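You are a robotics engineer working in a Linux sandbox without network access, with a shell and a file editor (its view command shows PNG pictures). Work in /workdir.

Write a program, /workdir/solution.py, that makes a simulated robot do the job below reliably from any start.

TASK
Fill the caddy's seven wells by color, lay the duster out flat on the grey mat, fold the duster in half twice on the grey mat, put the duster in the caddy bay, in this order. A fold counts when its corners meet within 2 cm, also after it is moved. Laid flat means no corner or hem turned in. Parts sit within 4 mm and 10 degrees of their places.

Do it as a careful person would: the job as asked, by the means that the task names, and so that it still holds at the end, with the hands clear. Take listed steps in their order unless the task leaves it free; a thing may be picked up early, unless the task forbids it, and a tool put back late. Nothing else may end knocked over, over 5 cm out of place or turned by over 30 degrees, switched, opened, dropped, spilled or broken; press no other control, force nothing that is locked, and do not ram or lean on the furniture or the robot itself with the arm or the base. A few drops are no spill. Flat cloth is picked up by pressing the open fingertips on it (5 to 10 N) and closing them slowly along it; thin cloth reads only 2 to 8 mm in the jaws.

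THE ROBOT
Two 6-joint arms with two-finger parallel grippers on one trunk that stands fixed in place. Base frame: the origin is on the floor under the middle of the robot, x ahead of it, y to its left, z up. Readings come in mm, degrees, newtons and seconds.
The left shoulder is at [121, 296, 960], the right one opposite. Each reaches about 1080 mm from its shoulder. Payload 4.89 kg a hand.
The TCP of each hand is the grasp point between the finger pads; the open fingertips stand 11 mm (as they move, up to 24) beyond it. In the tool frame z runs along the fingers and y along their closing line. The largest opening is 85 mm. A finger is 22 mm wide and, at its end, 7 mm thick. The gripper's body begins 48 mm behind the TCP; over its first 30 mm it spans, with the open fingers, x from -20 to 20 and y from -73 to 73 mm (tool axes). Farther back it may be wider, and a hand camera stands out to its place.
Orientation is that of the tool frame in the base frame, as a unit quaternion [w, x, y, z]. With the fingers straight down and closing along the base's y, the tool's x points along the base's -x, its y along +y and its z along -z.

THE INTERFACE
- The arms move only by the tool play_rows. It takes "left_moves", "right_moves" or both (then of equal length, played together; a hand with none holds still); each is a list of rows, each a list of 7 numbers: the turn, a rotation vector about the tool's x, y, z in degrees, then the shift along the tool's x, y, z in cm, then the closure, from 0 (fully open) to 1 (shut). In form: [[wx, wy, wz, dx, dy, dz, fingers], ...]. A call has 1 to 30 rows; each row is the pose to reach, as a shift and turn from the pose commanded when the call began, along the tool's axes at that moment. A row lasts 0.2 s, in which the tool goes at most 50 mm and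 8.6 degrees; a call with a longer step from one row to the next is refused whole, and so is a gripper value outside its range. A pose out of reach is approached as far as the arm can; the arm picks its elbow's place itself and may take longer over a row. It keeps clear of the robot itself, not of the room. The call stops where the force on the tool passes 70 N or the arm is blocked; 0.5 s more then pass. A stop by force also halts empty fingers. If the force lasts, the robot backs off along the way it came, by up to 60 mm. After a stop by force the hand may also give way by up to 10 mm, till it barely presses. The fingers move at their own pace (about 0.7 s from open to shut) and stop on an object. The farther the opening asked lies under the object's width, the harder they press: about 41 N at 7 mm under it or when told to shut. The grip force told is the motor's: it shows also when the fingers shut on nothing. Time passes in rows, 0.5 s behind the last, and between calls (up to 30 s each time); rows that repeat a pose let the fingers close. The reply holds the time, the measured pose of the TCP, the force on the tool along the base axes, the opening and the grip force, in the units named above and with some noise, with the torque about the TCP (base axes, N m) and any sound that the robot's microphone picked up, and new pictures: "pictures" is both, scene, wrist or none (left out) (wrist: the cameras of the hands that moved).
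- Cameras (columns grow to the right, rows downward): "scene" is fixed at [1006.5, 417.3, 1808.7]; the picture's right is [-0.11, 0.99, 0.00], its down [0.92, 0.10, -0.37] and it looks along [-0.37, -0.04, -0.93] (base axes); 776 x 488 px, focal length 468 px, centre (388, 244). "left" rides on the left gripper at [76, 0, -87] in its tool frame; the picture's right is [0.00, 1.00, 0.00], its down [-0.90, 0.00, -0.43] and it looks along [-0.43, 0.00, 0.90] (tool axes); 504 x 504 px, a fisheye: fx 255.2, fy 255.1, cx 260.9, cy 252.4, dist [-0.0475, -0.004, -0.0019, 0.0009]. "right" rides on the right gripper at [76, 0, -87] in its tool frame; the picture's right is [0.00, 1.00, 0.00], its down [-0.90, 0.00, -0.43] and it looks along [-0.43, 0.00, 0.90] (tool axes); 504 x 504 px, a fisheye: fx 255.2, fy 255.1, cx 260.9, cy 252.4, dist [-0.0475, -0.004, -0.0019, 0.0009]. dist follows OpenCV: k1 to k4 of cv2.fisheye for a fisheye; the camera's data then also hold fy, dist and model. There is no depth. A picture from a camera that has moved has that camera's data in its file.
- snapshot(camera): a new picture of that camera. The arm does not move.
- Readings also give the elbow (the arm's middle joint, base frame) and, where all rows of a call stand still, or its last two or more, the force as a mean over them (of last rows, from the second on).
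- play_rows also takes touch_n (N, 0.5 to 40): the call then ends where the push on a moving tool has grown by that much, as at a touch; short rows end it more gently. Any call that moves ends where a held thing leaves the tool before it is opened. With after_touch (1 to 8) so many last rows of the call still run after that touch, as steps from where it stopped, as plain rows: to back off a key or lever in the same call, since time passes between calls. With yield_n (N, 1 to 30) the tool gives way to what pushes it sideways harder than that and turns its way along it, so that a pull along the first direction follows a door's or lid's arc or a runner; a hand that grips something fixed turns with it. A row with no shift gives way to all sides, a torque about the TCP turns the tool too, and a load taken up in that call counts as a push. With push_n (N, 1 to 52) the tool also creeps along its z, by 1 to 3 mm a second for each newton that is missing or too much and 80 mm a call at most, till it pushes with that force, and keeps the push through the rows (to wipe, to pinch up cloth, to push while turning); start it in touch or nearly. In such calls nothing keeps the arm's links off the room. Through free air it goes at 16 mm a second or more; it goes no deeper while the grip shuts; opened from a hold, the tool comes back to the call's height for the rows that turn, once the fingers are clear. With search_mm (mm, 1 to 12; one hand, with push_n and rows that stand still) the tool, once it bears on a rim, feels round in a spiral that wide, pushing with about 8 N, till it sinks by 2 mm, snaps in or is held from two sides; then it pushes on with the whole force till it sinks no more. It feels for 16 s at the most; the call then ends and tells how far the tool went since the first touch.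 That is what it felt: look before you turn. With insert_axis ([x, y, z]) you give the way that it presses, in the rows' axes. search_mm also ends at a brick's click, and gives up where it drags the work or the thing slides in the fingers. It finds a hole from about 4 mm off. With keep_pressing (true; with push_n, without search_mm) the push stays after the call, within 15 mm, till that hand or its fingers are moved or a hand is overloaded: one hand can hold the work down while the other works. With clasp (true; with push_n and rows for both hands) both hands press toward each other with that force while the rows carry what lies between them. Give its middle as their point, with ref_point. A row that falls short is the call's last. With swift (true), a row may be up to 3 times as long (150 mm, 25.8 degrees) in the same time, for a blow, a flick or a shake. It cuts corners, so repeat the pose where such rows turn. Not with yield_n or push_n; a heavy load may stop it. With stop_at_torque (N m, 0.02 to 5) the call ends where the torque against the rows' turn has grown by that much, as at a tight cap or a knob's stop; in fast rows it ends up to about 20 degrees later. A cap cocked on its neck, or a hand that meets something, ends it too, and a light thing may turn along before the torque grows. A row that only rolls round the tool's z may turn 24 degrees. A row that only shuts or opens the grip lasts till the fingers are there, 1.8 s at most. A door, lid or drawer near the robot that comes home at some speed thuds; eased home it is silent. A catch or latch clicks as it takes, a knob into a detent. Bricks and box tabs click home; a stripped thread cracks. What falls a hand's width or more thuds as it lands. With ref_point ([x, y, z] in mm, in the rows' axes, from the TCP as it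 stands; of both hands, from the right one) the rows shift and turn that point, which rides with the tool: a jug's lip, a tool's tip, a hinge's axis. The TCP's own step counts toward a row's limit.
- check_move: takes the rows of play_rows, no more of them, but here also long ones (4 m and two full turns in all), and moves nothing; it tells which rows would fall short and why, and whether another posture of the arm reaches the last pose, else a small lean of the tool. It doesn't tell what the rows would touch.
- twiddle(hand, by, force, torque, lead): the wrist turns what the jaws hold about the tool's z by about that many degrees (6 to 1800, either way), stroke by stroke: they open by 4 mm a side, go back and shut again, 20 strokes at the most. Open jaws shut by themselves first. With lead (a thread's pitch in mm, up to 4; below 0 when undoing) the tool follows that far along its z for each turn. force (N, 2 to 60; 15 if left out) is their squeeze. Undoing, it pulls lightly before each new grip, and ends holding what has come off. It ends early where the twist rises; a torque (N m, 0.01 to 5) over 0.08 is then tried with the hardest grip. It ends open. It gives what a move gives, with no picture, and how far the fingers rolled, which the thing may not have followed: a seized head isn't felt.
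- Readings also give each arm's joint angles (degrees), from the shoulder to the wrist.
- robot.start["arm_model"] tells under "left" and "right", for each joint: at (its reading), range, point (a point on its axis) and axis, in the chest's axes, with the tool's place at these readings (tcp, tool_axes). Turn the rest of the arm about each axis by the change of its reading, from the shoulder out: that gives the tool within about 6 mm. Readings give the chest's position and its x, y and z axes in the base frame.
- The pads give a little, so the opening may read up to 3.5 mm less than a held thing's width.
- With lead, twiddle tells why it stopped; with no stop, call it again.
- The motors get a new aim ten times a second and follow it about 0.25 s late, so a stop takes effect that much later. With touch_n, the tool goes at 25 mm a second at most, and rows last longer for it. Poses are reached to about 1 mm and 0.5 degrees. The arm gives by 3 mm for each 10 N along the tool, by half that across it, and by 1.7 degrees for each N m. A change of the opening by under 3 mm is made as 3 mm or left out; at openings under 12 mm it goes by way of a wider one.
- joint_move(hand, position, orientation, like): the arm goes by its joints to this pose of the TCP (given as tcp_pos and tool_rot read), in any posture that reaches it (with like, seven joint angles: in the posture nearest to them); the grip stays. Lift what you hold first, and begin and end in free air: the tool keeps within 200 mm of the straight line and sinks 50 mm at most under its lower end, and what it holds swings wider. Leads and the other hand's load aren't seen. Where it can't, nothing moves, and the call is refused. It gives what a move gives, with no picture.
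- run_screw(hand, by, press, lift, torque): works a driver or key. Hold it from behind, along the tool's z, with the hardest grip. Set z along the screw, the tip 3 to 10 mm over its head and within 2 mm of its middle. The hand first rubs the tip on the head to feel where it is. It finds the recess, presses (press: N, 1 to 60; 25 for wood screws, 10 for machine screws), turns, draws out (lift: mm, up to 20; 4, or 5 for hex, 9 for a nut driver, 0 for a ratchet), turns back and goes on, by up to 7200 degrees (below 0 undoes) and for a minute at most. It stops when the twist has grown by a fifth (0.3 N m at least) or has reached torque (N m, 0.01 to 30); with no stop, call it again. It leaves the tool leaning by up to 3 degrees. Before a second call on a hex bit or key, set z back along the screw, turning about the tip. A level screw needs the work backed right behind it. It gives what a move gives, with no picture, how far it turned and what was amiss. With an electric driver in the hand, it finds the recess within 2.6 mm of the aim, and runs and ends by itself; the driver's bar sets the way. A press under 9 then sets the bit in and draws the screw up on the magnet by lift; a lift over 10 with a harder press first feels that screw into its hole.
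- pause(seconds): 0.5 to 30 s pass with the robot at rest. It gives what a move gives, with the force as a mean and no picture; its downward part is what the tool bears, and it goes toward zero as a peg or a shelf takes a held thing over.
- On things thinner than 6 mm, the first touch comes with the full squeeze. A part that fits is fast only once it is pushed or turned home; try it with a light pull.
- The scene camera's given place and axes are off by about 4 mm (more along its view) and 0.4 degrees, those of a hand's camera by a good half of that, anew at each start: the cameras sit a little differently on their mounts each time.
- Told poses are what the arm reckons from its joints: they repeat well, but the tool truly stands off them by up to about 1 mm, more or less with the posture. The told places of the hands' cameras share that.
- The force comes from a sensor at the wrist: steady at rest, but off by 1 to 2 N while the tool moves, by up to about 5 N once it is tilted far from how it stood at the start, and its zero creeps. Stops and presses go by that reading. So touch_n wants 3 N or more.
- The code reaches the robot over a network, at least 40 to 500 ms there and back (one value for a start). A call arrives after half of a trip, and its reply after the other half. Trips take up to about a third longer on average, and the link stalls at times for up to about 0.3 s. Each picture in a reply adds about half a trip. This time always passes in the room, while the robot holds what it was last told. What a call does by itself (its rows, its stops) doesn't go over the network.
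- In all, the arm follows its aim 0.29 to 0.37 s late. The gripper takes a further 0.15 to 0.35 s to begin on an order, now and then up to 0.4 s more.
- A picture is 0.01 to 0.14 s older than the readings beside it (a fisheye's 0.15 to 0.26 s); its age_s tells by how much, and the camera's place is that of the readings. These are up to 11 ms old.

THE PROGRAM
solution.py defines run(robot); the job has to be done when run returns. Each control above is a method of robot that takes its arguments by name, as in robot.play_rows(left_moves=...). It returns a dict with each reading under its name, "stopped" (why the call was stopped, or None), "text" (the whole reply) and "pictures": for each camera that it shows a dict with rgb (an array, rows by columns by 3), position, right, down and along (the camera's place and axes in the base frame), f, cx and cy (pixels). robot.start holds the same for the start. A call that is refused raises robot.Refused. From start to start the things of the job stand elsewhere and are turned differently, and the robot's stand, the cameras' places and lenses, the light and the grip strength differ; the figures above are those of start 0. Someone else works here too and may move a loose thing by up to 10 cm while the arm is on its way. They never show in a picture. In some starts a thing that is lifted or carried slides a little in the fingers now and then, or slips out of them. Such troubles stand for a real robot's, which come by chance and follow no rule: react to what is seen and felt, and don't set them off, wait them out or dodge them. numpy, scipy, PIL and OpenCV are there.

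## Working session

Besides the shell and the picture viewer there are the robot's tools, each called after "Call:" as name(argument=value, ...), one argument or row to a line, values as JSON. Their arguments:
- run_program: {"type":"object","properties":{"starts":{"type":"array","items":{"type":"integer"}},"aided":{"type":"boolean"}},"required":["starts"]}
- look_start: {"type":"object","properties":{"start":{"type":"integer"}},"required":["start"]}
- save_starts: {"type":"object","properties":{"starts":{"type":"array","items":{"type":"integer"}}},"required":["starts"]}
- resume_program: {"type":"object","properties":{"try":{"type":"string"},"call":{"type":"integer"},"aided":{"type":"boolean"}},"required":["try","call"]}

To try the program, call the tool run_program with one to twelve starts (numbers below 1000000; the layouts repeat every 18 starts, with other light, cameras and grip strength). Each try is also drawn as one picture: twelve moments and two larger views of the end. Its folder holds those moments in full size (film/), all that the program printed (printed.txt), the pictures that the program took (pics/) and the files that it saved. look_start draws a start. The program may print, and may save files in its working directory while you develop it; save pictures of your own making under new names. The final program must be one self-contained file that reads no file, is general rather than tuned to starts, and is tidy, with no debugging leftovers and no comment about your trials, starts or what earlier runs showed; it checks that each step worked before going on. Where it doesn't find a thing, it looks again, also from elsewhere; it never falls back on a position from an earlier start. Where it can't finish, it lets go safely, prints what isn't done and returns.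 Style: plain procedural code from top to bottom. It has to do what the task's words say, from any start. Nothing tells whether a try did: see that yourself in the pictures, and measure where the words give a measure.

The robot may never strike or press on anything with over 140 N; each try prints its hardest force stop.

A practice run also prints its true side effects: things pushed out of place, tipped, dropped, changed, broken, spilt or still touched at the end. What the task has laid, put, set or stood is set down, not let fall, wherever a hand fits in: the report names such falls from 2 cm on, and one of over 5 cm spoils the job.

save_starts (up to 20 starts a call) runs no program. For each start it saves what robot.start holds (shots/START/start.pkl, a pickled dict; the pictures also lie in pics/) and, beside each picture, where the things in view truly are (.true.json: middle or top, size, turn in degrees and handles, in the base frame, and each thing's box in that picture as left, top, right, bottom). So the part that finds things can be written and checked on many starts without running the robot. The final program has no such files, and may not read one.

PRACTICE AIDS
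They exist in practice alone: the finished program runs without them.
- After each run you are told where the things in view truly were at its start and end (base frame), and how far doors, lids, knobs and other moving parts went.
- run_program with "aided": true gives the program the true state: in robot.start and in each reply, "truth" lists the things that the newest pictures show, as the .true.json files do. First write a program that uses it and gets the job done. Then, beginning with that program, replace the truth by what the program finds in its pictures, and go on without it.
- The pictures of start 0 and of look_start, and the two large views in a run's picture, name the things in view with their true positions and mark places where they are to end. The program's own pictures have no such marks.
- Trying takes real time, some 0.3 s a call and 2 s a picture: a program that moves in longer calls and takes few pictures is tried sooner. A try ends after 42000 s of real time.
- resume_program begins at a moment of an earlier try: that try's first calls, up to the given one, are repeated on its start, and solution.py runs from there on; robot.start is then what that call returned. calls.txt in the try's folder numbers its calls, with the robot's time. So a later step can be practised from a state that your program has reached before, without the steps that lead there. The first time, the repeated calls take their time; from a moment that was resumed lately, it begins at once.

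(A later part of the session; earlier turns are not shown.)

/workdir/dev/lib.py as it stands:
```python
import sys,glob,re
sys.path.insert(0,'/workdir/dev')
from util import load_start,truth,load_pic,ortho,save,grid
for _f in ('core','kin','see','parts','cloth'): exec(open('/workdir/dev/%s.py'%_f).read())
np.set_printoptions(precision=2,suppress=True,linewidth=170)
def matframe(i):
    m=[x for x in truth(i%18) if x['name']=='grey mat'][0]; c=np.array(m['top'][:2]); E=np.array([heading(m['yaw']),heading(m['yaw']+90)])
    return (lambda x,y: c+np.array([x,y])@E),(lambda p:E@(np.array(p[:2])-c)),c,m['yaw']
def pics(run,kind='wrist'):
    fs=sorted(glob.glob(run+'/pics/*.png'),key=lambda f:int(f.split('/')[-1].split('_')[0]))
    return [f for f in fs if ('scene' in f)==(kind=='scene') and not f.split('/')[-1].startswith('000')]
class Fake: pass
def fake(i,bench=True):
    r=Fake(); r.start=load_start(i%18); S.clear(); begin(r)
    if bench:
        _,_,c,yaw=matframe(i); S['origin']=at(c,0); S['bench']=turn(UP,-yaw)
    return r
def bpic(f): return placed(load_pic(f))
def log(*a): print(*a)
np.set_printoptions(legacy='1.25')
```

```bash
cd /workdir/dev; sed -n 420,682p cloth.py
```

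```text
        park(hand, 35.0 * (S['oblique'] and hand == 'left'))


def hem_flaw(ring, a, b):
    """How unlike one whole hem the outline is between two corners. A short one must have a notch, where a pleat ends."""
    chord, hem = ring[b[1]] - ring[a[1]], stretch(ring, a[1], b[1])
    slack, aside = SIDE - np.linalg.norm(chord), cross(hem - hem[0], unit(chord))
    hull = cv2.convexHull(np.float32([*hem, hem.mean(0) + 200.0 * heading(bearing(chord) + 90.0)]))
    notch = max(cv2.pointPolygonTest(hull, tuple(point), True) for point in hem[::3])
    return a[0] + b[0] + max(slack / np.interp(notch, [4.0, 9.0], [20.0, 100.0]), -slack / 4.0 - 2.0) + aside.max() / 20.0 + 9.0 * (slack > 175.0)


def hem_grip(corner, along, other):
    """Place and closing direction of a pinch across the hem that leaves a corner by `along`; at a narrow corner it is farther along."""
    inward = heading(bearing(along) + 90.0 * np.sign(cross(along, other)))
    narrow = np.clip((other @ along - 0.35) / 0.35, 0.0, 1.0)
    return corner + (16.0 + 30.0 * narrow) * along + (30.0 - 9.0 * narrow) * inward, bearing(inward)


def lay_by_hem(ring, corners):
    """Hangs the duster from the two likeliest ends of a hem and lays it on the mat; False if no such hem is in reach.
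    Where it can be, it is flipped: drawn over itself, so that the held hem comes to lie on top and can be ironed out."""
    hems = [(hem_flaw(ring, a, b), a, b) for a, b in itertools.permutations(corners, 2)]
    choices = [(flaw + 2.5 * (not flipped), a, b, flipped) for flaw, a, b in hems if flaw < 14.0 for flipped in (True, False)]
    for _, a, b, flipped in sorted(choices, key=lambda choice: choice[0]):
        order = 1 if (ring[b[1]] - ring[a[1]]) @ heading(lay_frame()[0]) > 0.0 else -1
        ends = dict(zip(HANDS, [(ring[a[1]], a[2], a[3]), (ring[b[1]], b[3], b[2])][::order]))
        tracks, ahead = plan_lay({hand: hem_grip(*end) for hand, end in ends.items()}, order if flipped else -order, SIDE - 36.0, SIDE / 2 - 55.0, 290.0)
        if tracks:
            log('lay', round(_, 1), ring[a[1]].round(), ring[b[1]].round(), ahead.round(), flipped) #DBG
            if hang_and_lay(tracks, {hand: (corner, unit(along + other)) for hand, (corner, along, other) in ends.items()}, 40.0) and flipped:
                lay_hem_down(tracks, ahead)
            else:
                let_go(HANDS, 45.0)
            return True
    return False


def on_mat(ring):
    return bool((abs(ring) < MAT_HALF + 3.0).all())


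def corner_lack(ring):
    """The corners that an outline's sides make, and how far it stays from each."""
    quad = four_corners(ring)
    return quad, np.array([dist(ring, corner).min() for corner in quad])


def lies_flat(ring, slack):
    if share(ring) < 0.88:
        return False
    quad, lack = corner_lack(ring)
    sides = side_lengths(ring)
    dent = max(cv2.pointPolygonTest(np.float32(quad), tuple(point), True) for point in ring[::5])
    log('flat?', round(share(ring), 3), sides.round(), np.round(lack, 1), round(dent, 1)) #DBG
    return share(ring) > 0.985 - slack / 250.0 and max(SIDE - 5.0 - sides.min(), lack.max(), dent) < slack and on_mat(ring)


def lay_flat():
    """Drags, hangs and irons the duster till it lies flat on the mat; tells its outline. Each pinch leaves a mark in the cloth,
    which is allowed for. The longer it gets no flatter, the more freely the corners are chosen."""
    chance, widest, stalls, slack = np.random.default_rng(int(S['now']['clock'])), 0.0, 0, 10.0
    for _ in range(V.get('tries', 14)):
        ring = survey()
        if lies_flat(ring, slack):
            return ring
        slack = min(slack + 2.5 * (share(ring) > 0.92), 20.0)
        stalls = 0 if share(ring) > widest + 0.03 else stalls + 1
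        widest = max(widest, share(ring))
        corners = [(flaw + min(stalls, 2) * chance.random(), *rest) for flaw, *rest in likely_corners(ring)]
        if ring[:, 0].mean() > MAT_HALF[0]:
            drag_onto_mat(ring)
        elif share(ring) < (0.7 if stalls % 4 == 3 else 0.42) or not lay_by_hem(ring, corners):
            open_out(ring)
            widest = 0.0
    raise Trouble('the duster does not lie flat')


# ---------------------------------------------------------------- folding and stowing

def midline(ring, yaw):
    """The middles of the two opposite sides of an outline that lie along `yaw`, in that order."""
    quad = four_corners(ring)
    middles = (quad + np.roll(quad, -1, 0)) / 2
    k = np.argmin(middles @ heading(yaw))
    return middles[k], middles[k - 2]


def plan_fold(grips, end, yaw, ahead, leans=(None,)):
    """Tracks that lift the cloth by its middle line till both halves hang, trail them along `ahead`,
    and lay that line down along `yaw` at about `end`."""
    for askew, lean in itertools.product((0.0, -6.0, 6.0, -12.0, 12.0), leans):
        onward = heading(ahead + askew)
        route = swung(grips, 165.0, end - 215.0 * onward, yaw + askew)
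        route += [(end - back * onward, z, *route[-1][2:]) for back, z in ((210.0, 124.0), (105.0, 93.0), (20.0, 22.0), (0.0, 12.0))]
        tracks = plan_ways(bar_ways(grips, route), lean)
        if tracks:
            log('  plan', askew, lean) #DBG
            return tracks
    return None


def measured(ring, yaw, z):
    """The duster's outline after a close look along its midline; None if it is no longer what it was."""
    a, b = midline(ring, yaw)
    close = measure((a + b) / 2, bearing(b - a), z)
    if close is not None: log('close', round(share(close), 3), side_lengths(close).round(1), four_corners(close).round().astype(int).tolist()) #DBG
    return close if close is not None and abs(share(close) - share(ring)) < 0.08 else None


def fold_once(ring):
    """Lifts the flat duster by the middles of two opposite hems and lays it down doubled, its crease toward the robot."""
    close = measured(ring, -90.0 * S['oblique'], MAT_TOP + 2.0)
    if close is None:
        return
    line = midline(close, -90.0 * S['oblique'])
    log('fold 1', *line); dbg_cloth('flat') #DBG
    along = unit(line[1] - line[0])
    grips = {hand: (end + inside * along, bearing(along) + 90.0) for hand, end, inside in zip(HANDS, line, (25.0, -25.0))}
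    tracks = plan_fold(grips, np.array([0.0, -176.0]), -8.0, -98.0)
    if tracks:
        grips = {hand: (grips[hand][0], reaching(hand, *tracks[hand][0])[1]) for hand in HANDS}
        for hand, (xy, R) in grips.items():
            travel(hand, tip_pose(at(xy, MAT_TOP + 70.0), R), R, 43.0)
        press(grips, 43.0)
        if gather(HANDS):
            follow(tracks, 1)
        let_go(HANDS)


def slide_top(hand, xy, shift, R):
    """Slides the upper half of the doubled duster over the lower one."""
    travel(hand, tip_pose(at(xy, MAT_TOP + 55.0), R, 85.0), R, 85.0)
    press({hand: (xy, R)}, 85.0, 5.0)
    move(hand, (pose(hand)[0] + at(shift, 0.0), None, None, 7), (None, None, None, 2), push_n=5.0)
    move(hand, (pose(hand)[0] + 8.0 * UP, None, None, 2), (pose(hand)[0] + 55.0 * UP,))


def raise_ruck(crease, hem):
    """Makes both halves of the doubled duster stand in one ruck along its midline. Fingertips gather only the layer
    that they bear on, so the upper half is slid back while they gather the lower one."""
    outward = unit(hem - crease)
    middle = crease + 42.0 * outward
    for hand in sorted(HANDS, key=lambda h: h != S['lead']):
        tracks = plan_ways({hand: [(at(xy, MAT_TOP), bearing(outward) + 90.0) for xy in (middle, middle - 24.0 * outward, hem)]})
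        if tracks:
            break
    else:
        return
    R, _, Q = (reaching(hand, *stop)[1] for stop in tracks[hand])
    slide_top(hand, middle, -SLIDE * outward, R)
    dbg_diff('slid', hand) #DBG
    travel(hand, tip_pose(at(hem, MAT_TOP + 70.0), Q), Q, 85.0)
    overhang = np.clip((hem - hem_at(look(hand), hem - 5.0 * outward, outward)) @ outward, -3.0, 18.0)
    log('  overhang', overhang.round(1)) #DBG
    if overhang > 5.0:
        slide_top(hand, middle, -overhang * outward, R)
    spot = hem + (1.0 - overhang) * outward
    travel(hand, tip_pose(at(spot, MAT_TOP + 55.0), Q, 50.0), Q, 50.0)
    press({hand: (spot, Q)}, 50.0)
    gather([hand])
    move(hand, (pose(hand)[0] + 25.0 * UP,), (pose(hand)[0] + 4.0 * UP,), speed=60.0)
    move(hand, (None, None, 50.0, 3), (None, None, None, 2), (pose(hand)[0] + 55.0 * UP,))
    dbg_diff('rucked', hand) #DBG
    slide_top(hand, middle + 3.0 * outward, SLIDE * outward, R)
    dbg_diff('back', hand) #DBG
    park(hand)


def hang_by_ruck(crease, hem):
    """Takes the doubled duster by its ruck, hangs it from there and lays it down in four; False if the fingers miss a layer."""
    far, near = sorted(HANDS, key=lambda hand: hand != S['lead'])
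    outward = unit(hem - crease)
    grips = {hand: (hem - inside * outward, bearing(outward) - 90.0) for hand, inside in ((far, 20.0), (near, 122.0))}
    leans = [{near: a, far: -b} for a, b in ((14.0, 8.0), (20.0, 12.0), (26.0, 14.0))]
    tracks = plan_fold(grips, np.array([125.0, -112.0]), 90.0 if far == 'right' else -90.0, 0.0, leans)
    if not tracks:
        return True
    rotation = {hand: reaching(hand, *tracks[hand][0])[1] for hand in HANDS}
    over = lambda hand, z, opening: (tip_pose(at(grips[hand][0], MAT_TOP + z), rotation[hand], opening), rotation[hand], opening)
    scoop = lambda hand: move(hand, *[over(hand, 4.5, opening) for opening in (58.0, 38.0, 19.0, 0.0)], (None, None, None, 1), speed=80.0)
    travel(near, *over(near, 80.0, 60.0))
    travel(far, *over(far, 70.0, 58.0))
    scoop(far)
    dbg_diff('taken', far) #DBG
    taken = width(far) > FOUR_LAYERS
    if taken:
        move(far, over(far, 45.0, 0.0), over(far, 14.0, 0.0), speed=80.0)
        scoop(near)
        dbg_diff('taken', near) #DBG
        taken = has_cloth(HANDS)
    if taken and follow(tracks, 1, 6):
        dbg_cloth('hanging', near) #DBG
        follow(tracks, 6)
    let_go(HANDS)
    for hand in HANDS:
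        park(hand)
    return taken


def fold_again(ring):
    """Folds the doubled duster across its first fold. A ruck through both halves shows in that its long sides are short."""
    missed = False
    for _ in range(6):
        close = measured(ring, 82.0, MAT_TOP + 4.0)
        if close is None:
            return
        if missed or np.sort(side_lengths(close))[2] > SIDE - 20.0:
            raise_ruck(*midline(close, 82.0))
            missed = False
        elif hang_by_ruck(*midline(close, 82.0)):
            return
        else:
            missed = True


def lies_folded(ring, long_side, slack):
    """Whether an outline is that of the duster folded with its layers on one another: a layer that is off sticks out."""
    if abs(share(ring) * 2.0 * SIDE / long_side - 1.0) > 0.2:
        return False
    quad, lack = corner_lack(ring)
    excess = np.sort(side_lengths(ring)) - [SIDE / 2, SIDE / 2, long_side, long_side]
    dent = max(abs(cv2.pointPolygonTest(np.float32(quad), tuple(point), True)) for point in ring[::5])
    log('folded?', round(share(ring), 3), excess.round(1), lack.round(1), round(dent, 1)) #DBG
    return max(excess.max() - 4.0, -excess.min() - 8.0, lack.max(), dent + 2.0) < slack


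def stow(ring):
    """Takes the folded duster by the middle of its last fold and draws it over the wall into the bay."""
    hand, close = S['lead'], measured(ring, 90.0, MAT_TOP + 6.0)
    if close is None:
        return
    quad = four_corners(close)
    k = np.argmax((quad + np.roll(quad, -1, 0))[:, 0])
    fold, closing = (quad[k] + quad[k - 3]) / 2, bearing(quad[k - 3] - quad[k]) - 90.0
    outward, bay, yaw = heading(closing), on_caddy(BAY), closing + (S['caddy'][1] - closing + 45.0) % 90.0 - 45.0
    pin, ahead = fold - 30.0 * outward, heading(yaw)
    way = [(at(pin, MAT_TOP), closing), (at(pin + 5.0 * outward, MAT_TOP + 45.0), closing), (at(pin + 50.0 * outward, MAT_TOP + 100.0), closing)]
    way += [(at(bay + step * ahead, WELL_FLOOR + z), yaw) for step, z in ((-170.0, 96.0), (-10.0, 96.0), (41.0, 50.0), (53.0, 22.0), (51.0, 12.0))]
    tracks = plan_ways({hand: way}) if clear_of_caddy(fold) else None
    log('stow', bay, yaw, bool(tracks)); dbg_cloth('packet') #DBG
    if not tracks:
        return
    span = np.clip(MAT_HALF[0] - 10.0 - pin[0], 38.0, 52.0)
    R = turn(np.cross(UP, at(outward, 0.0)), 4.0) @ reaching(hand, *tracks[hand][0])[1]
    centred = lambda opening: pin + opening / 2 * outward
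    travel(hand, tip_pose(at(centred(span), MAT_TOP + 70.0), R), R, span)
    press({hand: (centred(span), R)}, span, 7.0)
    z = pose(hand)[0][2]
    move(hand, *[(at(tip_pose(at(centred(w), z), R, w), z), R, w, 2) for w in np.linspace(span - 6.0, 0.0, 9)], (None, None, 0.0, 2), push_n=7.0)
    move(hand, (None, None, 0.0, 3), push_n=7.0)
    dbg_cloth('scooped', hand) #DBG
    log('  scooped', width(hand)) #DBG
    if 1.5 < width(hand) < 14.0:
        follow(tracks, 1, speed=100.0)
    let_go([hand], 26.0)


def in_bay():
    """The duster's outline if it lies inside the bay, else None."""
    ring = measure(on_caddy(BAY), 90.0, WELL_FLOOR + 6.0)
    if ring is not None: log('bay', ((ring - on_caddy(BAY)) @ axes(S['caddy'][1]).T).min(0), ((ring - on_caddy(BAY)) @ axes(S['caddy'][1]).T).max(0)) #DBG
    return ring if ring is not None and abs((ring - on_caddy(BAY)) @ axes(S['caddy'][1]).T).max() < BAY_HALF + 10.0 else None
```

```bash
cd /workdir/dev; cat kin.py; cat st.py; cat lc.sh; W=400 python3 st.py 106; W=400 python3 st.py 104
```

```text
def read_arms(start):
    """Link lengths of both arms, from the arm model."""
    arms = {}
    for hand, model in start['arm_model'].items():
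        pts = np.array(model['point']) + start['chest position']
        n = np.array(model['axis'][1])
        flat = lambda v: np.linalg.norm(v - (v @ n) * n)
        along = np.array(model['axis'][5])
        tool_z = np.array(model['axis'][6])
        wrist = pts[5] + ((pts[6] - pts[5]) @ along) * along
        arms[hand] = dict(base=pts[0], side=(wrist - pts[0]) @ n, upper=flat(pts[3] - pts[1]), fore=flat(pts[4] - pts[3]),
                          neck=flat(wrist - pts[4]), hand=abs((np.array(model['tcp']) + start['chest position'] - wrist) @ tool_z))
    return arms


def posture(hand, p, R):
    """Spare reach (mm), roll of the last joint (degrees) and the arm's joints as points, elbow up."""
    arm = S['arms'][hand]
    base = to_bench(arm['base'])
    wrist = p - arm['hand'] * R[:, 2]
    d = wrist - base
    phi = np.arctan2(d[1], d[0]) - np.arcsin(np.clip(arm['side'] / np.hypot(d[0], d[1]), -1, 1))
    out, n = np.array([np.cos(phi), np.sin(phi), 0.0]), np.array([-np.sin(phi), np.cos(phi), 0.0])
    u = unit(np.cross(R[:, 2], n))
    e = wrist - arm['neck'] * u - base
    r, h = e @ out, e[2]
    span = np.hypot(r, h)
    a, b = arm['upper'], arm['fore']
    rise = np.arctan2(h, r) + np.arccos(np.clip((a * a + span * span - b * b) / (2 * a * span), -1, 1))
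    elbow = base + a * (np.cos(rise) * out + np.sin(rise) * UP)
    roll = np.degrees(np.arctan2(R[:, 1] @ -u, R[:, 0] @ -u))
    return a + b - span, roll, [base, elbow, base + r * out + h * UP, wrist - arm['neck'] * u, wrist, p]


def travel(hand, p, R, opening=None, speed=240.0):
    """Straight to a pose through free air, rolling the way that the last joint allows."""
    p0, R0 = pose(hand)
    r0, r1 = posture(hand, p0, R0)[1], posture(hand, p, R)[1]
    n = int(abs(r1 - r0) // 24) + 1
    stops = []
    for t in np.arange(1, n) / n:
        q, z = p0 + t * (p - p0), unit(R0[:, 2] + t * (R[:, 2] - R0[:, 2]))
        y = unit(np.cross(z, [1.0, 0.0, 0.0]))
        Q = np.column_stack([np.cross(y, z), y, z])
        stops.append((q, Q @ turn(UP, posture(hand, q, Q)[1] - r0 - t * (r1 - r0)), opening))
    return move(hand, *stops, (p, R, opening), speed=speed)


def margin(hand, p, R):
    """How far (mm) a pose stays from the arm's limits and from the walls."""
    spare, roll, joints = posture(hand, p, R)
    arm = np.array(joints[1:5])[:, :2] + ARM_RADIUS
    bulk = (p + HAND_BULK @ R.T)[:, :2] + 22.0
    return min(spare - 6.0, 2.0 * (169.0 - abs(roll)), np.min(WALLS - arm), np.min(WALLS - bulk))


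def shoulder(hand):
    return to_bench(S['arms'][hand]['base'])


def park(hand, wider=0.0):
    """Draws a hand back from the bench, out of the other's way and of the scene camera's view."""
    yaw = wider + (130.0 if hand == 'left' else 90.0)
    p = at(shoulder(hand)[:2] + 420.0 * heading(yaw), 1050.0)
    if np.linalg.norm(pose(hand)[0] - p) > 20.0:
        travel(hand, p, tool_rot(yaw))


def look(hand):
    move(hand, (None, None, None, 1))
    return snap(hand)


def look_from(hand, spot, height, opening=None):
    """A picture of the hand's camera from about this place, the camera above the fingers."""
    ahead = bearing(spot[:2] - shoulder(hand)[:2])
    side = 1.0 if posture(hand, *pose(hand))[1] > -90.0 else -1.0
    options = []
    for short in (0.0, 60.0, 120.0, 200.0):
        for tilt in (12.0, 24.0):
            for yaw in ahead + np.arange(-90.0, 91.0, 10.0):
                R = reach_rot(yaw, tilt)
                p = at(spot[:2] - (0.25 * (height - TABLE) + short) * heading(yaw), height) - R @ LENS
                roll = posture(hand, p, R)[1]
                if margin(hand, p, R) > 0:
                    options.append((short + tilt + abs(yaw - ahead) / 3 + 40 * (roll * side < 0), p, R))
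    if not options:
        raise Trouble('a place on the bench is out of sight')
    travel(hand, *min(options, key=lambda o: o[0])[1:], opening)
    return look(hand)
# st.py RUN [starts]: one line per start
import sys,glob,re,numpy as np
run=sys.argv[1]
fs=sorted(glob.glob('/workdir/runs/%s_start*/log.txt'%run),key=lambda f:int(re.search(r'start(\d+)',f)[1]))
for f in fs:
    s=re.search(r'start(\d+)',f)[1]
    if len(sys.argv)>2 and s not in sys.argv[2:]: continue
    L=open(f).read().split('WELLS')[-1].split('\n'); out=[]
    for l in L:
        w=l.split()
        if len(w)<2: continue
        if w[1]=='TRUE' and w[2] in('survey','stowed','packet') and 'open' in l:
            o=float(re.search(r'open ([\d.]+)',l)[1]); p,a=re.search(r'pairs (\d+) all (\d+)',l).groups()
            t='%s%d'%({'survey':'','stowed':'B','packet':'P'}[w[2]],round(o*100))+('/a'+a if int(a)<80 else '/p'+p if int(p)<70 and o<.6 else '')
            if not out or out[-1]!=t: out.append(t)
        elif w[1]=='drag': out.append('d')
        elif w[1]=='lay': out.append('L'+w[2]+('' if w[-1]=='True' else 'n'))
        elif w[1]=='flat?':
            v=re.findall(r'\[([^\]]*)\]',l); out[-1]+='(%d)'%max(map(float,v[1].split()))
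        elif w[1]=='fold': out.append('F')
        elif w[1]=='overhang': out.append('R%d'%float(w[2]))
        elif w[1]=='taken': out.append('t'+'|'.join(x for x in w[-2:] if float(x)<20))
        elif w[1]=='scooped': out.append('s'+w[2])
        elif w[1] in('LOST','TROUBLE','SHORT'): out.append(w[1])
        elif w[1].startswith('#'): out.append(' '.join(w[1:]))
    print(s,'D' if int(s)%18 in(0,2,4,5,8,11,13,17) else 'H',' '.join(out)[:int(__import__('os').environ.get('W',330))])
# lc.sh RUN start [drop]: cloth part of a log
sed -n '/WELLS/,$p' /workdir/runs/$1_start$2/log.txt | sed 's/array//g; s/out of reach, approached as far as the arm can//; s/  */ /g; s/\. / /g; s/\.\]/]/g; s/ pairs [0-9]* all [0-9]* w .*//' | grep -v "parts \[\|${3:-zzzz}" | cut -c1-150
112 D 37 d 76 L2.8 SHORT 95(15) L1.6 99(11) F 52/p31 L13.3n 50/p40 L11.6 46/p41 L13.9 49/p31 L15.4n 76 L7.1 96(15) L2.3 98(17) L6.7 98(9) F 53/p31 d 32 # rope 328 d 37 # rope 326 d 30 # rope 282 # stretch 33 L12.0n 54 L6.6 94(28) d 33 # rope 353 # stretch 44 d 56 # rope 363 # stretch 50 L5.4 81 L5.0 SHORT 88(13) L5.6 95(16) L3.1 97(8) F 53/p40 L13.7 SHORT SHORT SHORT SHORT SHORT SHORT SHORT TROUBLE
113 D 36 d 59 L3.7 94(7) L1.7 95(5) L2.9 93(5) L3.6 97(5) F 52/p32 L7.4 55 L4.5 87 L4.2 97(7) F 50/p21 L4.2 91(6) L1.4 91(8) L3.2 99(4) F 50/p11 R-3 t3.2 t3.2|2.4 25/a35 P25/a35 s3.2 B22/a50
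114 H 37 d 79 L2.2 100(4) F 51/p9 R2 t11.6 t2.9|11.6 35 d 46 # rope 288 d 44 # rope 327 d 32 # rope 304 # stretch 44 L3.3 92(12) L3.2 95(13) L1.9 97(7) F SHORT 91(6) L2.2 95(11) L3.2 97(12) L2.8 97(12) L3.0 97(12) F 51/p9 R2 t2.9 t3.5|2.9 25/a27 P25/a27 s11.3 B27/a56 27/a56 TROUBLE
115 H 34 d 56 L4.6 99(5) F 51/p5 R0 t4.4 t3.7|4.4 26/a5 P26/a5 s11.6 B27/a8
116 D 32 d 62 L5.8 75 L2.2 99(6) F 50/p8 R-3 t3.7 t3.7|2.7 27/a33 P27/a33 s9.9 B29/a55 29/a55 TROUBLE
117 H 34 d 54 L3.4 SHORT 29 d 29 # rope 237 d 37 # rope 316 d 41 # rope 332 # stretch SHORT 41 L8.3 65 L4.5 68 L2.5 99(6) F 51/p7 R-3 t3.5 t2.3|3.5 26/a16 P26/a16 s11.7 B27/a35 27/a35 d 20/p49 d SHORT 20/p49 # rope 201 d 23/p51 # rope 175 d 37 # rope 294 # stretch 33 L6.1 40 d 38 # rope 348 # stretch 39 L7.6 86 L3.3 92(6) L2.8 SHORT 92(6) L3.2 96(5) F 51/p30 R-3 t2.7 t4.3|2.7 28/a56 d 23/a64 # rope 178 
118 H 34 d 42 d 46 # rope 369 # stretch 26 L7.2 42 d 47 # rope 390 # stretch 44 L9.1 41 d 37 # rope 355 # stretch 40 L10.1 80 L2.2 97(7) F 49/p12 R1 t2.9 t8.8|2.9 27/a37 P27/a37 s3.3 B28/a49
119 D 37 d 56 L6.9 93(19) L4.9 98(28) L4.8 SHORT 98(8) F 51/p21 R-3 t4.5 t3.9|2.8 27/a25 P27/a25 s3.9 B27/a22
120 H 36 d 79 L2.0 100(5) F 51/p11 R3 t10.0 t4.0|10.0 35/p59 d 50 # rope 277 d 35 # rope 332 d 37 # rope 291 # stretch 31 L7.8 66 L4.2 97(8) F 49/p16 R0 t3.2 t3.6|3.2 26/a16 P26/a16 s2.8 B26/a16
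121 D 35 d 69 L2.6 98(5) F 51/p15 R-3 t9.7 t9.2|2.7 32/p27 d 36 # rope 286 d 43 # rope 365 # stretch 41 d 46 # rope 331 d 40 # rope 318 d 38 # rope 287 # stretch 43 L8.6 38 d 32 # rope 277 d 33 # rope 302 d 37 # rope 328 # stretch 32 L7.9 36 d 32 # rope 256 d 32 # rope 256 d 32 # rope 256 # stretch 45 L11.1n 43 d 47 # rope 361 # stretch 43 L7.0 45 d 37 # rope 343 # stretch 42 L11.3 67 L5.3 93(19) L3.4 8
122 H 34 d SHORT 33 d 71 L2.3 98(6) F 50/p9 R-3 t2.7 t8.0|2.4 27/a59 d 26/p53 # rope 177 d 27/p59 # rope 179 d 40/p56 # rope 282 # stretch 54 L3.2 96(14) L2.0 97(9) F 50/p13 R-3 t10.0 t2.7|9.5 32/p27 d 36 # rope 271 d 36 # rope 268 d 32/p51 # rope 289 # stretch 34 L8.6 37 d 55 # rope 353 55 d 54 # rope 338 54 d 46 # rope 330 d 38 # rope 320 d 38 # rope 285 # stretch 43 L7.8 95(13) L4.3 94(16) L4.2 93(21
125 D 35 d 71 L6.8 97(13) L3.5 97(9) F 52/p31 L3.1 99(7) F 52/p35 L13.9n 50 L4.8 78 L2.2 96(27) L5.0n 89 L7.1 96(11) F 52/p24 TROUBLE
100 H 34 d 50 L6.5 74 L3.8 72 L4.1 81 L2.8 98(23) L2.8 98(20) L2.7 97(24) L4.1 97(16) L6.9 87 L6.4 97(16) L3.7 96(21) L7.8 98(14) L3.3 95(20) L3.6 94(21) L7.8 98(15) L6.0 TROUBLE
101 D 37 d 60 L4.7 99(14) L1.6 94(16) L6.8 99(8) L2.7 99(8) L4.2 98(5) F 51/p6 R-3 t4.1 t4.1|3.5 25/a10 P25/a10 s6.5 B26/a12
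102 H 36 d 77 L2.4 99(4) F 51/p11 R6 t3.2 t2.4|3.2 26/a10 P26/a10 s4.1 B26/a9 26/a9 P26/a9 B26/a9 26/a9 P26/a9 B26/a9 26/a9 d 34 d 34 d 26 d 27 d 23 d 28 d 25 d 41 d 37 d 24 d 17/a78 d 25 d 25 d 19/a71 d 22/p61 d TROUBLE
103 D 35 d 64 L2.0 98(6) F 52/p36 R-3 t5.2 t5.2|2.8 28/a54 d 29/p32 d 26 d 29 d 28 d 31 d 28 d 31 d 24 d 34 d 25 d 29 d 26 d 32 d 26 d 28 d TROUBLE
104 H 34 d 78 L3.3 97(10) L1.7 99(7) L2.5 99(5) F 51/p8 R-3 t3.7 t3.0|3.7 25/a13 P25/a13 s3.0 B25/a11
105 H 35 d 76 L2.8 99(5) F 51/p10 R-3 t4.1 t2.7|4.1 27/a7 P27/a7 s8.1 B27/a7
106 H 33 d 53 L7.1 96(6) L2.3 98(10) L2.9 100(7) L3.6 95(8) L4.3 94(8) L4.9 96(8) L4.6 100(3) F 51/p27 L2.9 62 L1.5 54/p44 L4.7 60 d 51 L6.0 96(8) L2.4 98(5) F 50/p18 R-3 t3.7 t3.2|3.7 27/a19 P27/a19 s3.2 B28/a33 28/a33 TROUBLE
107 D 35 d 61 L6.4 36 d 28 d 28 d 25 d 33 d 29 d 31 d 28 d 33 d 23 d 37 d 20 d 32 d 19/p67 d TROUBLE
108 D 35 d 79 L2.4 88 L2.9 92(11) L1.9 97(12) L3.9 98(13) L2.5 98(10) L2.6 100(8) L3.8 99(12) L2.7 97(13) L6.8n 86 L4.2 96(9) L6.0 95(21) L6.9 97(15) L7.2 96(21) L5.6 98(14) L4.1 SHORT TROUBLE
109 H 32 d 76 L3.1 96(12) L1.8 100(9) L1.7 100(4) F 52/p9 R-2 t3.6 t10.4|3.6 27/a17 P27/a17 s2.3 B25/a17 25/a17 P25/a17 s2.3 B24/a19 24/a19 d 26 d 25 d 25 d 32 d 40 d 41 d 25 d 25 d 28 d 31 d 24 d 26 d 20/p69 d 22 d 25 d TROUBLE
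110 D 36 d 80 L2.9 SHORT 81 L6.0 83 d 84 L6.2 SHORT 86 L5.3 87 d 80 L7.0 98(10) L2.9 97(5) L3.2 99(7) L3.9 99(5) L2.7 100(4) F 50/p7 R-2 t3.2 t3.2|3.2 26/a10 P26/a10 s2.4 B25/a10 25/a10 P25/a10 s3.6 B26/a15
111 H 32 d 73 L2.3 98(7) L2.0 96(11) L2.5 98(10) L3.5 100(12) L3.9 98(12) L3.2 98(20) L4.9 98(14) L5.0 98(10) L4.8 99(11) L2.6 99(11) L5.2 98(13) L4.4 98(10) L4.5 98(7) L3.4 97(9) L4.9 TROUBLE
```

```bash
cd /workdir/dev; sh lc.sh 106 116 'gathered\|corner\|ironed' | sed -n 1,45p; cat sv.py; ls /workdir/runs/106_start116/ ; ls /workdir/runs/106_start116/pics | tail -60 | tr '\n' ' '
```

```text
 270 WELLS
 275 true_bench [-0.84 -4.44] -0.42 0.85
 279 TRUE survey (255,-184,-1) (314,-238,-1) (329,-21,-1) (251,-25,0) top 49.0 open 0.32
 279 drag [245.33 -30.52] -97 (248.34183101776628, 70.0)
 308 TRUE survey (-11,-199,1) (106,-147,17) (105,56,4) (-157,25,1) top 39.0 open 0.62
 308 lay 5.8 [ 100 -145] [90 86] [-1 -0] True
 339 taut 226.0 1.7 2.7
 384 TRUE survey (53,-219,5) (-143,-187,1) (-178,78,21) (107,45,1) top 40.0 open 0.75
 384 lay 2.2 [ 47 -218] [99 40] [-1 -0] True
 422 taut 261.0 2.4 2.4
 465 TRUE survey (-104,-202,1) (185,-156,1) (142,131,1) (-143,80,13) top 13.0 open 0.99
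 465 flat? 0.956 [288 288 297 294] [5.4 4.6 3.2 6.3] 4.3
 475 close 0.935 [284.3 285.1 293.8 290.3] [[-99, -198], [181, -148], [141, 135], [-150, 88]]
 475 fold 1 [ -4.56 111.3 ] [ 40.93 -172.72]
 475 TRUE flat (-104,-202,1) (185,-156,1) (142,131,1) (-143,80,13) top 13.0 open 0.99
 475 plan 0.0 None
 519 TRUE survey (172,-74,3) (167,-71,2) (-123,-24,1) (-122,-32,1) top 16.0 open 0.5
 519 folded? 0.479 [-6.7 -1.7 -4.2 -1.9] [1.3 6 5 0.7] 5.1
 535 close 0.458 [137.8 291.6 142.6 290.9] [[143, -210], [164, -74], [-124, -27], [-145, -168]]
 547 slid span01 16 span32 8 [-293 42 -3] [-278 45 0] w 84.7 29.9
 549 overhang -3.0
 570 rucked span01 16 span32 7 [-250 49 -3] [-242 56 1] w 49.6 29.9
 580 back span01 10 span32 9 [-250 49 -3] [-258 64 -1] w 85.3 29.9
 601 close 0.443 [145 258.8 143.5 289 ] [[141, -220], [155, -76], [-98, -22], [-141, -159]]
 601 plan 0.0 {'right': 20.0, 'left': -12.0}
 611 taken span01 6 span32 10 [-224 50 -2] [-216 65 -3] w 3.7 60.5
 616 taken span01 6 span32 7 [-207 44 -2] [-210 51 -3] w 3.7 2.7
 620 TRUE hanging (-91,-38,29) (-85,-42,33) (-88,-37,60) (-86,-47,60) top 188.0 open 0.06
 637 TRUE survey (0,-34,4) (3,-34,3) (24,-37,9) (30,-48,3) top 17.0 open 0.27
 637 folded? 0.25 [-3.6 -1.5 3.5 4.3] [2.5 6 2.5 4.5] 3.8
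 645 sight_caddy 0.45 [509.03 40.49] 0.0
 663 close 0.25 [144.6 152.8 145.4 154.2] [[147, -187], [152, -42], [0, -40], [-7, -185]]
 663 stow [ 509.03 -113.51] 0.0 True
 663 TRUE packet (0,-34,4) (3,-34,3) (24,-37,9) (30,-48,3) top 17.0 open 0.27
 680 TRUE scooped (-1,-34,4) (2,-35,4) (20,-37,9) (29,-48,3) top 19.0 open 0.24
 680 scooped 9.9
 706 bay [-95.7 -88.39] [79.97 78.32]
 706 TRUE stowed (421,-54,20) (423,-52,12) (470,-33,5) (447,-58,10) top 23.0 open 0.29
 706 folded? 0.299 [ 7.9 8.2 18.5 23.4] [2.7 7.6 4.7 7.8] 7.2
 706 TRUE survey (421,-54,20) (423,-52,12) (470,-33,5) (447,-58,10) top 23.0 open 0.29
 706 folded? 0.286 [ 4.4 11.6 15 19.3] [ 3.3 12.2 15.8 6.7] 11.3
 706 TRUE survey (421,-54,20) (423,-52,12) (470,-33,5) (447,-58,10) top 23.0 open 0.29
 706 TRUE survey (421,-54,20) (423,-52,12) (470,-33,5) (447,-58,10) top 23.0 open 0.29
 706 TRUE survey (421,-54,20) (423,-52,12) (470,-33,5) (447,-58,10) top 23.0 open 0.29
 706 TRUE survey (421,-54,20) (423,-52,12) (470,-33,5) (447,-58,10) top 23.0 open 0.29
# sv.py cols size RUN:start:first:last ... : ortho views of scene pictures
import sys,os
from lib import *
cols,size=int(sys.argv[1]),int(sys.argv[2]); ims=[]
for a in sys.argv[3:]:
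    a=[int(v) for v in a.split(':')]+[0,9999]; run='/workdir/runs/%03d_start%d'%(a[0],a[1]); fake(a[1])
    last=None
    for f in pics(run,'scene'):
        n=int(f.split('/')[-1].split('_')[0])
        if not max(a[2],4)<=n<=(a[3] if len(a)>4 and a[3] else 9999): continue
        g=plan_grid((10,-25),(245,245),490/size)[::-1]
        im=np.nan_to_num(colours(bpic(f),g,724.)).astype(np.uint8)[:size,:size].copy()
        if last is not None and np.abs(cv2.blur(im,(9,9)).astype(int)-last).max()<14: continue
        last=cv2.blur(im,(9,9)).astype(int)
        cv2.putText(im,'%d:%d'%(a[1],n),(2,14),0,0.5,(255,0,0),1); ims.append(im)
while len(ims)%cols: ims.append(ims[0]*0)
cv2.imwrite('/workdir/my/a.png',np.vstack([np.hstack(ims[i:i+cols]) for i in range(0,len(ims),cols)])[...,::-1]); print(len(ims))
calls.txt
film
film.png
log.txt
pics
printed.txt
solution.py
302_scene.json 302_scene.png 306_left.json 306_left.png 315_left.json 315_left.png 318_left.json 318_left.png 326_left.json 326_left.png 333_left.json 333_left.png 338_left.json 338_left.png 345_left.json 345_left.png 348_right.json 348_right.png 350_right.json 350_right.png 358_scene.json 358_scene.png 361_left.json 361_left.png 365_left.json 365_left.png 373_left.json 373_left.png 381_left.json 381_left.png 383_scene.json 383_scene.png 384_scene.json 384_scene.png 385_scene.json 385_scene.png 386_scene.json 386_scene.png 387_scene.json 387_scene.png 388_scene.json 388_scene.png 389_scene.json 389_scene.png 390_scene.json 390_scene.png 391_scene.json 391_scene.png 392_scene.json 392_scene.png 393_scene.json 393_scene.png 394_scene.json 394_scene.png 395_scene.json 395_scene.png 396_scene.json 396_scene.png 397_scene.json 397_scene.png 
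```

```bash
cd /workdir/runs; diff 104_start105/solution.py 106_start116/solution.py | cut -c1-190 | grep -v "^[<>] *$" | head -150
```

```text
950,953c950,952
<     low = tip[2] < MAT_TOP + 20.0
<     axis = np.cross(at(tip - shoulder(hand), 0.0), UP)
<     axis = R[:, 1] * np.sign(R[:, 1] @ axis + 1e-9) if low else axis
<     for swing in range(0, 58, 3):
---
>     height, outward = tip[2] - MAT_TOP, np.cross(at(tip - shoulder(hand), 0.0), UP)
>     pivots = [R[:, 1] * np.sign(R[:, 1] @ outward + 1e-9)] * int(height < 20.0) + [outward] * int(height > 10.0)
>     for axis, swing in itertools.product(pivots, range(0, 58, 3)):
955c954
<         if min(margin(hand, tip_pose(tip + rise * UP, Q), Q) for rise in (0.0, 70.0 * low)) > 6.0:
---
>         if min(margin(hand, tip_pose(tip + rise * UP, Q), Q) for rise in (0.0, 70.0 * (height < 20.0))) > 6.0:
991c990
<         across = 90.0 * np.sign(wrap(closing - route[0][2]))
---
>         across = 90.0 * round(wrap(closing - route[0][2]) / 90.0)
1075,1079c1074,1082
<     """Lowers whatever is still held to the bench, opens and rises."""
<     for hand in hands:
<         tip = fingertips(hand)
<         if has_cloth([hand]) and S['opening'][hand] == 0.0 and tip[2] > MAT_TOP + 35.0:
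<             move(hand, reaching(hand, at(np.clip(tip[:2], -130.0, 130.0), MAT_TOP + 25.0), pose(hand)[1])[:2], speed=130.0)
---
>     """Lays down whatever still hangs from the hands, opens and rises."""
>     laden = [hand for hand in hands if S['opening'][hand] == 0.0 and has_cloth([hand]) and fingertips(hand)[2] > MAT_TOP + 50.0]
>     if len(laden) == 1:
>         hand, tip = laden[0], fingertips(laden[0])
>         park(HANDS[hand == 'left'])
>         move(hand, reaching(hand, at([-90.0 if tip[0] > 40.0 else 170.0, -120.0], MAT_TOP + 20.0), pose(hand)[1])[:2], speed=130.0)
>     elif laden:
>         together((shifted(laden, (MAT_TOP + 25.0 - min(fingertips(hand)[2] for hand in laden)) * UP), 1), speed=130.0)
>     hands = laden or hands
1095a1099,1107
> def level_spot(xy, R, opening, inward):
>     """The nearest place inward where both fingertips stand on one side of the mat's edge."""
>     for spot in xy + np.arange(0.0, 45.0, 3.0)[:, None] * inward:
>         first, second = ((abs(spot + side * (opening / 2 + 3.0) * R[:2, 1]) < MAT_HALF).all() for side in (-1.0, 1.0))
>         if first == second:
>             return spot
>     return xy
1108c1120
<         grips[hand] = xy + seen - corner, R
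---
>         grips[hand] = level_spot(xy + seen - corner, R, opening, inward), R
1120,1131c1132,1150
< def drag_by_corner(ring, corners, height):
<     """Lifts the duster by one corner and draws it across the mat, which opens it out behind."""
<     hand, goal = S['lead'], np.array([-110.0, -10.0] if ring[:, 0].mean() > 50.0 else [230.0, -70.0])
<     ahead = unit(goal - ring.mean(0))
<     for _, k, onward, back in sorted(corners, key=lambda c: c[0] - ring[c[1]] @ ahead / 40.0):
<         inward = unit(onward + back)
<         hem, across = sorted((onward, back), key=lambda along: -along @ ahead)
<         xy, closing = ring[k] + 31.0 * hem + 13.0 * across, bearing(hem)
<         trailing = closing + wrap(bearing(-ahead) - bearing(inward))
<         way = [(at(xy, MAT_TOP), closing), (at(xy + 25.0 * ahead, MAT_TOP + 60.0), closing), (at(xy + 0.35 * (goal - xy), MAT_TOP + height), trailing)]
<         way += [(at(goal - short * ahead, MAT_TOP + z), trailing) for short, z in ((30.0, 65.0), (-5.0, 35.0), (0.0, 18.0))]
<         tracks = plan_ways({hand: way}) if clear_of_caddy(xy) else None
---
> def tip_grips(ring, toward):
>     """Pinches at the likely corners of an outline, those farthest along `toward` first: the corner with its inward direction,
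>     and the pinch's place with its closing direction."""
>     grips = []
>     for _, k, onward, back in sorted(likely_corners(ring), key=lambda c: c[0] - ring[c[1]] @ toward):
>         for hem, across in itertools.permutations(sorted((onward, back), key=lambda along: -along @ toward)):
>             grips.append(((ring[k], unit(onward + back)), (ring[k] + 31.0 * hem + 13.0 * across, bearing(hem))))
>     return [grip for grip in grips if clear_of_caddy(grip[1][0])]
> def drag_by_corner(grips, goal, ahead, stops):
>     """Takes the duster by the first corner in reach and draws it along `ahead` to the goal.
>     `stops` are places on the way, as their distances before the goal and their heights."""
>     hand = S['lead']
>     for (held, (xy, closing)), turning in itertools.product(grips, (1.0, 0.5, 0.0)):
>         trailing = closing + turning * wrap(bearing(-ahead) - bearing(held[1]))
>         way = [(at(xy, MAT_TOP), closing), (at(xy + 25.0 * ahead, MAT_TOP + 60.0), closing)]
>         way += [(at(goal - short * ahead, MAT_TOP + z), trailing) for short, z in (*stops, (30.0, 65.0), (-5.0, 35.0), (0.0, 18.0))]
>         tracks = plan_ways({hand: way})
1133,1134c1152,1153
<             log('drag', ring[k], closing, height) #DBG
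<             if pinch_corners(tracks, {hand: (ring[k], inward)}, 45.0):
---
>             log('drag', held[0], round(closing), stops[0]) #DBG
>             if pinch_corners(tracks, {hand: held}, 45.0):
1140,1153c1159,1211
< def plan_lay(ring, a, b, flipped):
<     """Tracks that hang the duster from two corners and lay it out on the mat, the corners by hand, and the way that it is drawn.
<     Flipped, it is drawn over itself, so that the held hem comes to lie on top, where it can be ironed out."""
<     yaw, centre = (-80.0, np.array([14.0, -30.0])) if S['oblique'] else (0.0, np.array([0.0, -42.0]))
<     ends = [(ring[a[1]], a[2], heading(bearing(a[2]) + 90.0)), (ring[b[1]], b[3], heading(bearing(b[3]) - 90.0))]
<     order = 1 if (ends[1][0] - ends[0][0]) @ heading(yaw) > 0.0 else -1
<     ends, ahead = ends[::order], heading(yaw + 90.0 * (order if flipped else -order))
<     end = centre + (SIDE / 2 - (55.0 if flipped else 45.0)) * ahead
<     grips = {hand: (corner + 16.0 * along + 30.0 * inward, bearing(inward)) for hand, (corner, along, inward) in zip(HANDS, ends)}
<     held = {hand: (corner, unit(along + inward)) for hand, (corner, along, inward) in zip(HANDS, ends)}
<     route = swung(grips, 290.0, end - 270.0 * ahead, yaw)
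<     stops = (270.0, 290.0), (245.0, 240.0), (80.0, 80.0), (10.0, 25.0), (0.0, 12.0)
<     route += [(end - back * ahead, z, route[-1][2], SIDE - 36.0) for back, z in stops]
<     return all(clear_of_caddy(xy) for xy, _ in grips.values()) and plan_ways(bar_ways(grips, route)), held, ahead
---
> def drag_onto_mat(ring):
>     """Draws the duster low across the mat by one corner, which opens it out behind."""
>     goal = np.array([-140.0, -10.0])
>     ahead = unit(goal - ring.mean(0))
>     drag_by_corner(tip_grips(ring, ahead / 40.0), goal, ahead, [(0.65 * dist(ring, goal).min(), 70.0)])
> def lay_frame():
>     """The bearing from the left hand to the right at which both reach well, and the place for the flat duster."""
>     return (-80.0, np.array([14.0, -30.0])) if S['oblique'] else (0.0, np.array([0.0, -42.0]))
> def plan_lay(grips, side, span, reach, height):
>     """Tracks that hang the duster between the hands, stretch it to `span` and lay it down on the mat to one side,
>     with the hands ending `reach` beyond the mat's middle; and the way that it is drawn."""
>     yaw, centre = lay_frame()
>     ahead = heading(yaw + 90.0 * side)
>     end = centre + reach * ahead
>     route = swung(grips, height, end - (height - 20.0) * ahead, yaw)
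>     stops = (height - 20.0, height), (height - 45.0, height - 50.0), (80.0, 80.0), (10.0, 25.0), (0.0, 12.0)
>     route += [(end - back * ahead, z, route[-1][2], span) for back, z in stops]
>     return all(clear_of_caddy(xy) for xy, _ in grips.values()) and plan_ways(bar_ways(grips, route)), ahead
> def hang_and_lay(tracks, held, opening):
>     """Pinches two corners, hangs the duster taut between them and lays it down; tells whether it is still held."""
>     if not (pinch_corners(tracks, held, opening) and follow(tracks, 1, 6)):
>         return False
>     together(({hand: reaching(hand, *track[6])[:2] for hand, track in tracks.items()}, 8), touch_n=6.0)
>     log('  taut', dist(fingertips('left'), fingertips('right')).round(), width('left'), width('right')) #DBG
>     return has_cloth(HANDS) and follow(tracks, 7)
> def open_out(ring):
>     """Opens a bunched duster. Hung from any point, its lowest one is a corner; hung from that, the opposite corner is lowest.
>     Stretched between those two, it falls into a triangle, whose short sides are hems."""
>     ahead, toward = heading(-15.0), heading(-15.0) / 100.0
>     for _ in range(3):
>         drag_by_corner(tip_grips(ring, toward), np.array([255.0, -130.0]), ahead, [(360.0, 250.0), (380.0, 425.0), (365.0, 370.0)])
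>         ring, toward = survey(), -ahead / 10.0
>         log('# rope', round(np.ptp(ring @ ahead))) #DBG
>         if np.ptp(ring @ ahead) > 335.0:
>             break
>     for ends in itertools.product(tip_grips(ring, -ahead / 10.0)[:4], tip_grips(ring, ahead / 10.0)[:4]):
>         held, grips = ({hand: end[k] for hand, end in zip(HANDS, ends)} for k in (0, 1))
>         tracks, _ = plan_lay(grips, -1, 375.0, 85.0, 240.0)
>         if tracks:
>             log('# stretch') #DBG
>             hang_and_lay(tracks, held, 45.0)
>             let_go(HANDS, 45.0)
>             break
>     ring = survey()
>     lay_by_hem(ring, likely_corners(ring))
1177a1236,1242
> def hem_grip(corner, along, other):
>     """Place and closing direction of a pinch across the hem that leaves a corner by `along`; at a narrow corner it is farther along."""
>     inward = heading(bearing(along) + 90.0 * np.sign(cross(along, other)))
>     narrow = np.clip((other @ along - 0.35) / 0.35, 0.0, 1.0)
>     return corner + (16.0 + 30.0 * narrow) * along + (30.0 - 9.0 * narrow) * inward, bearing(inward)
1179c1244,1245
```

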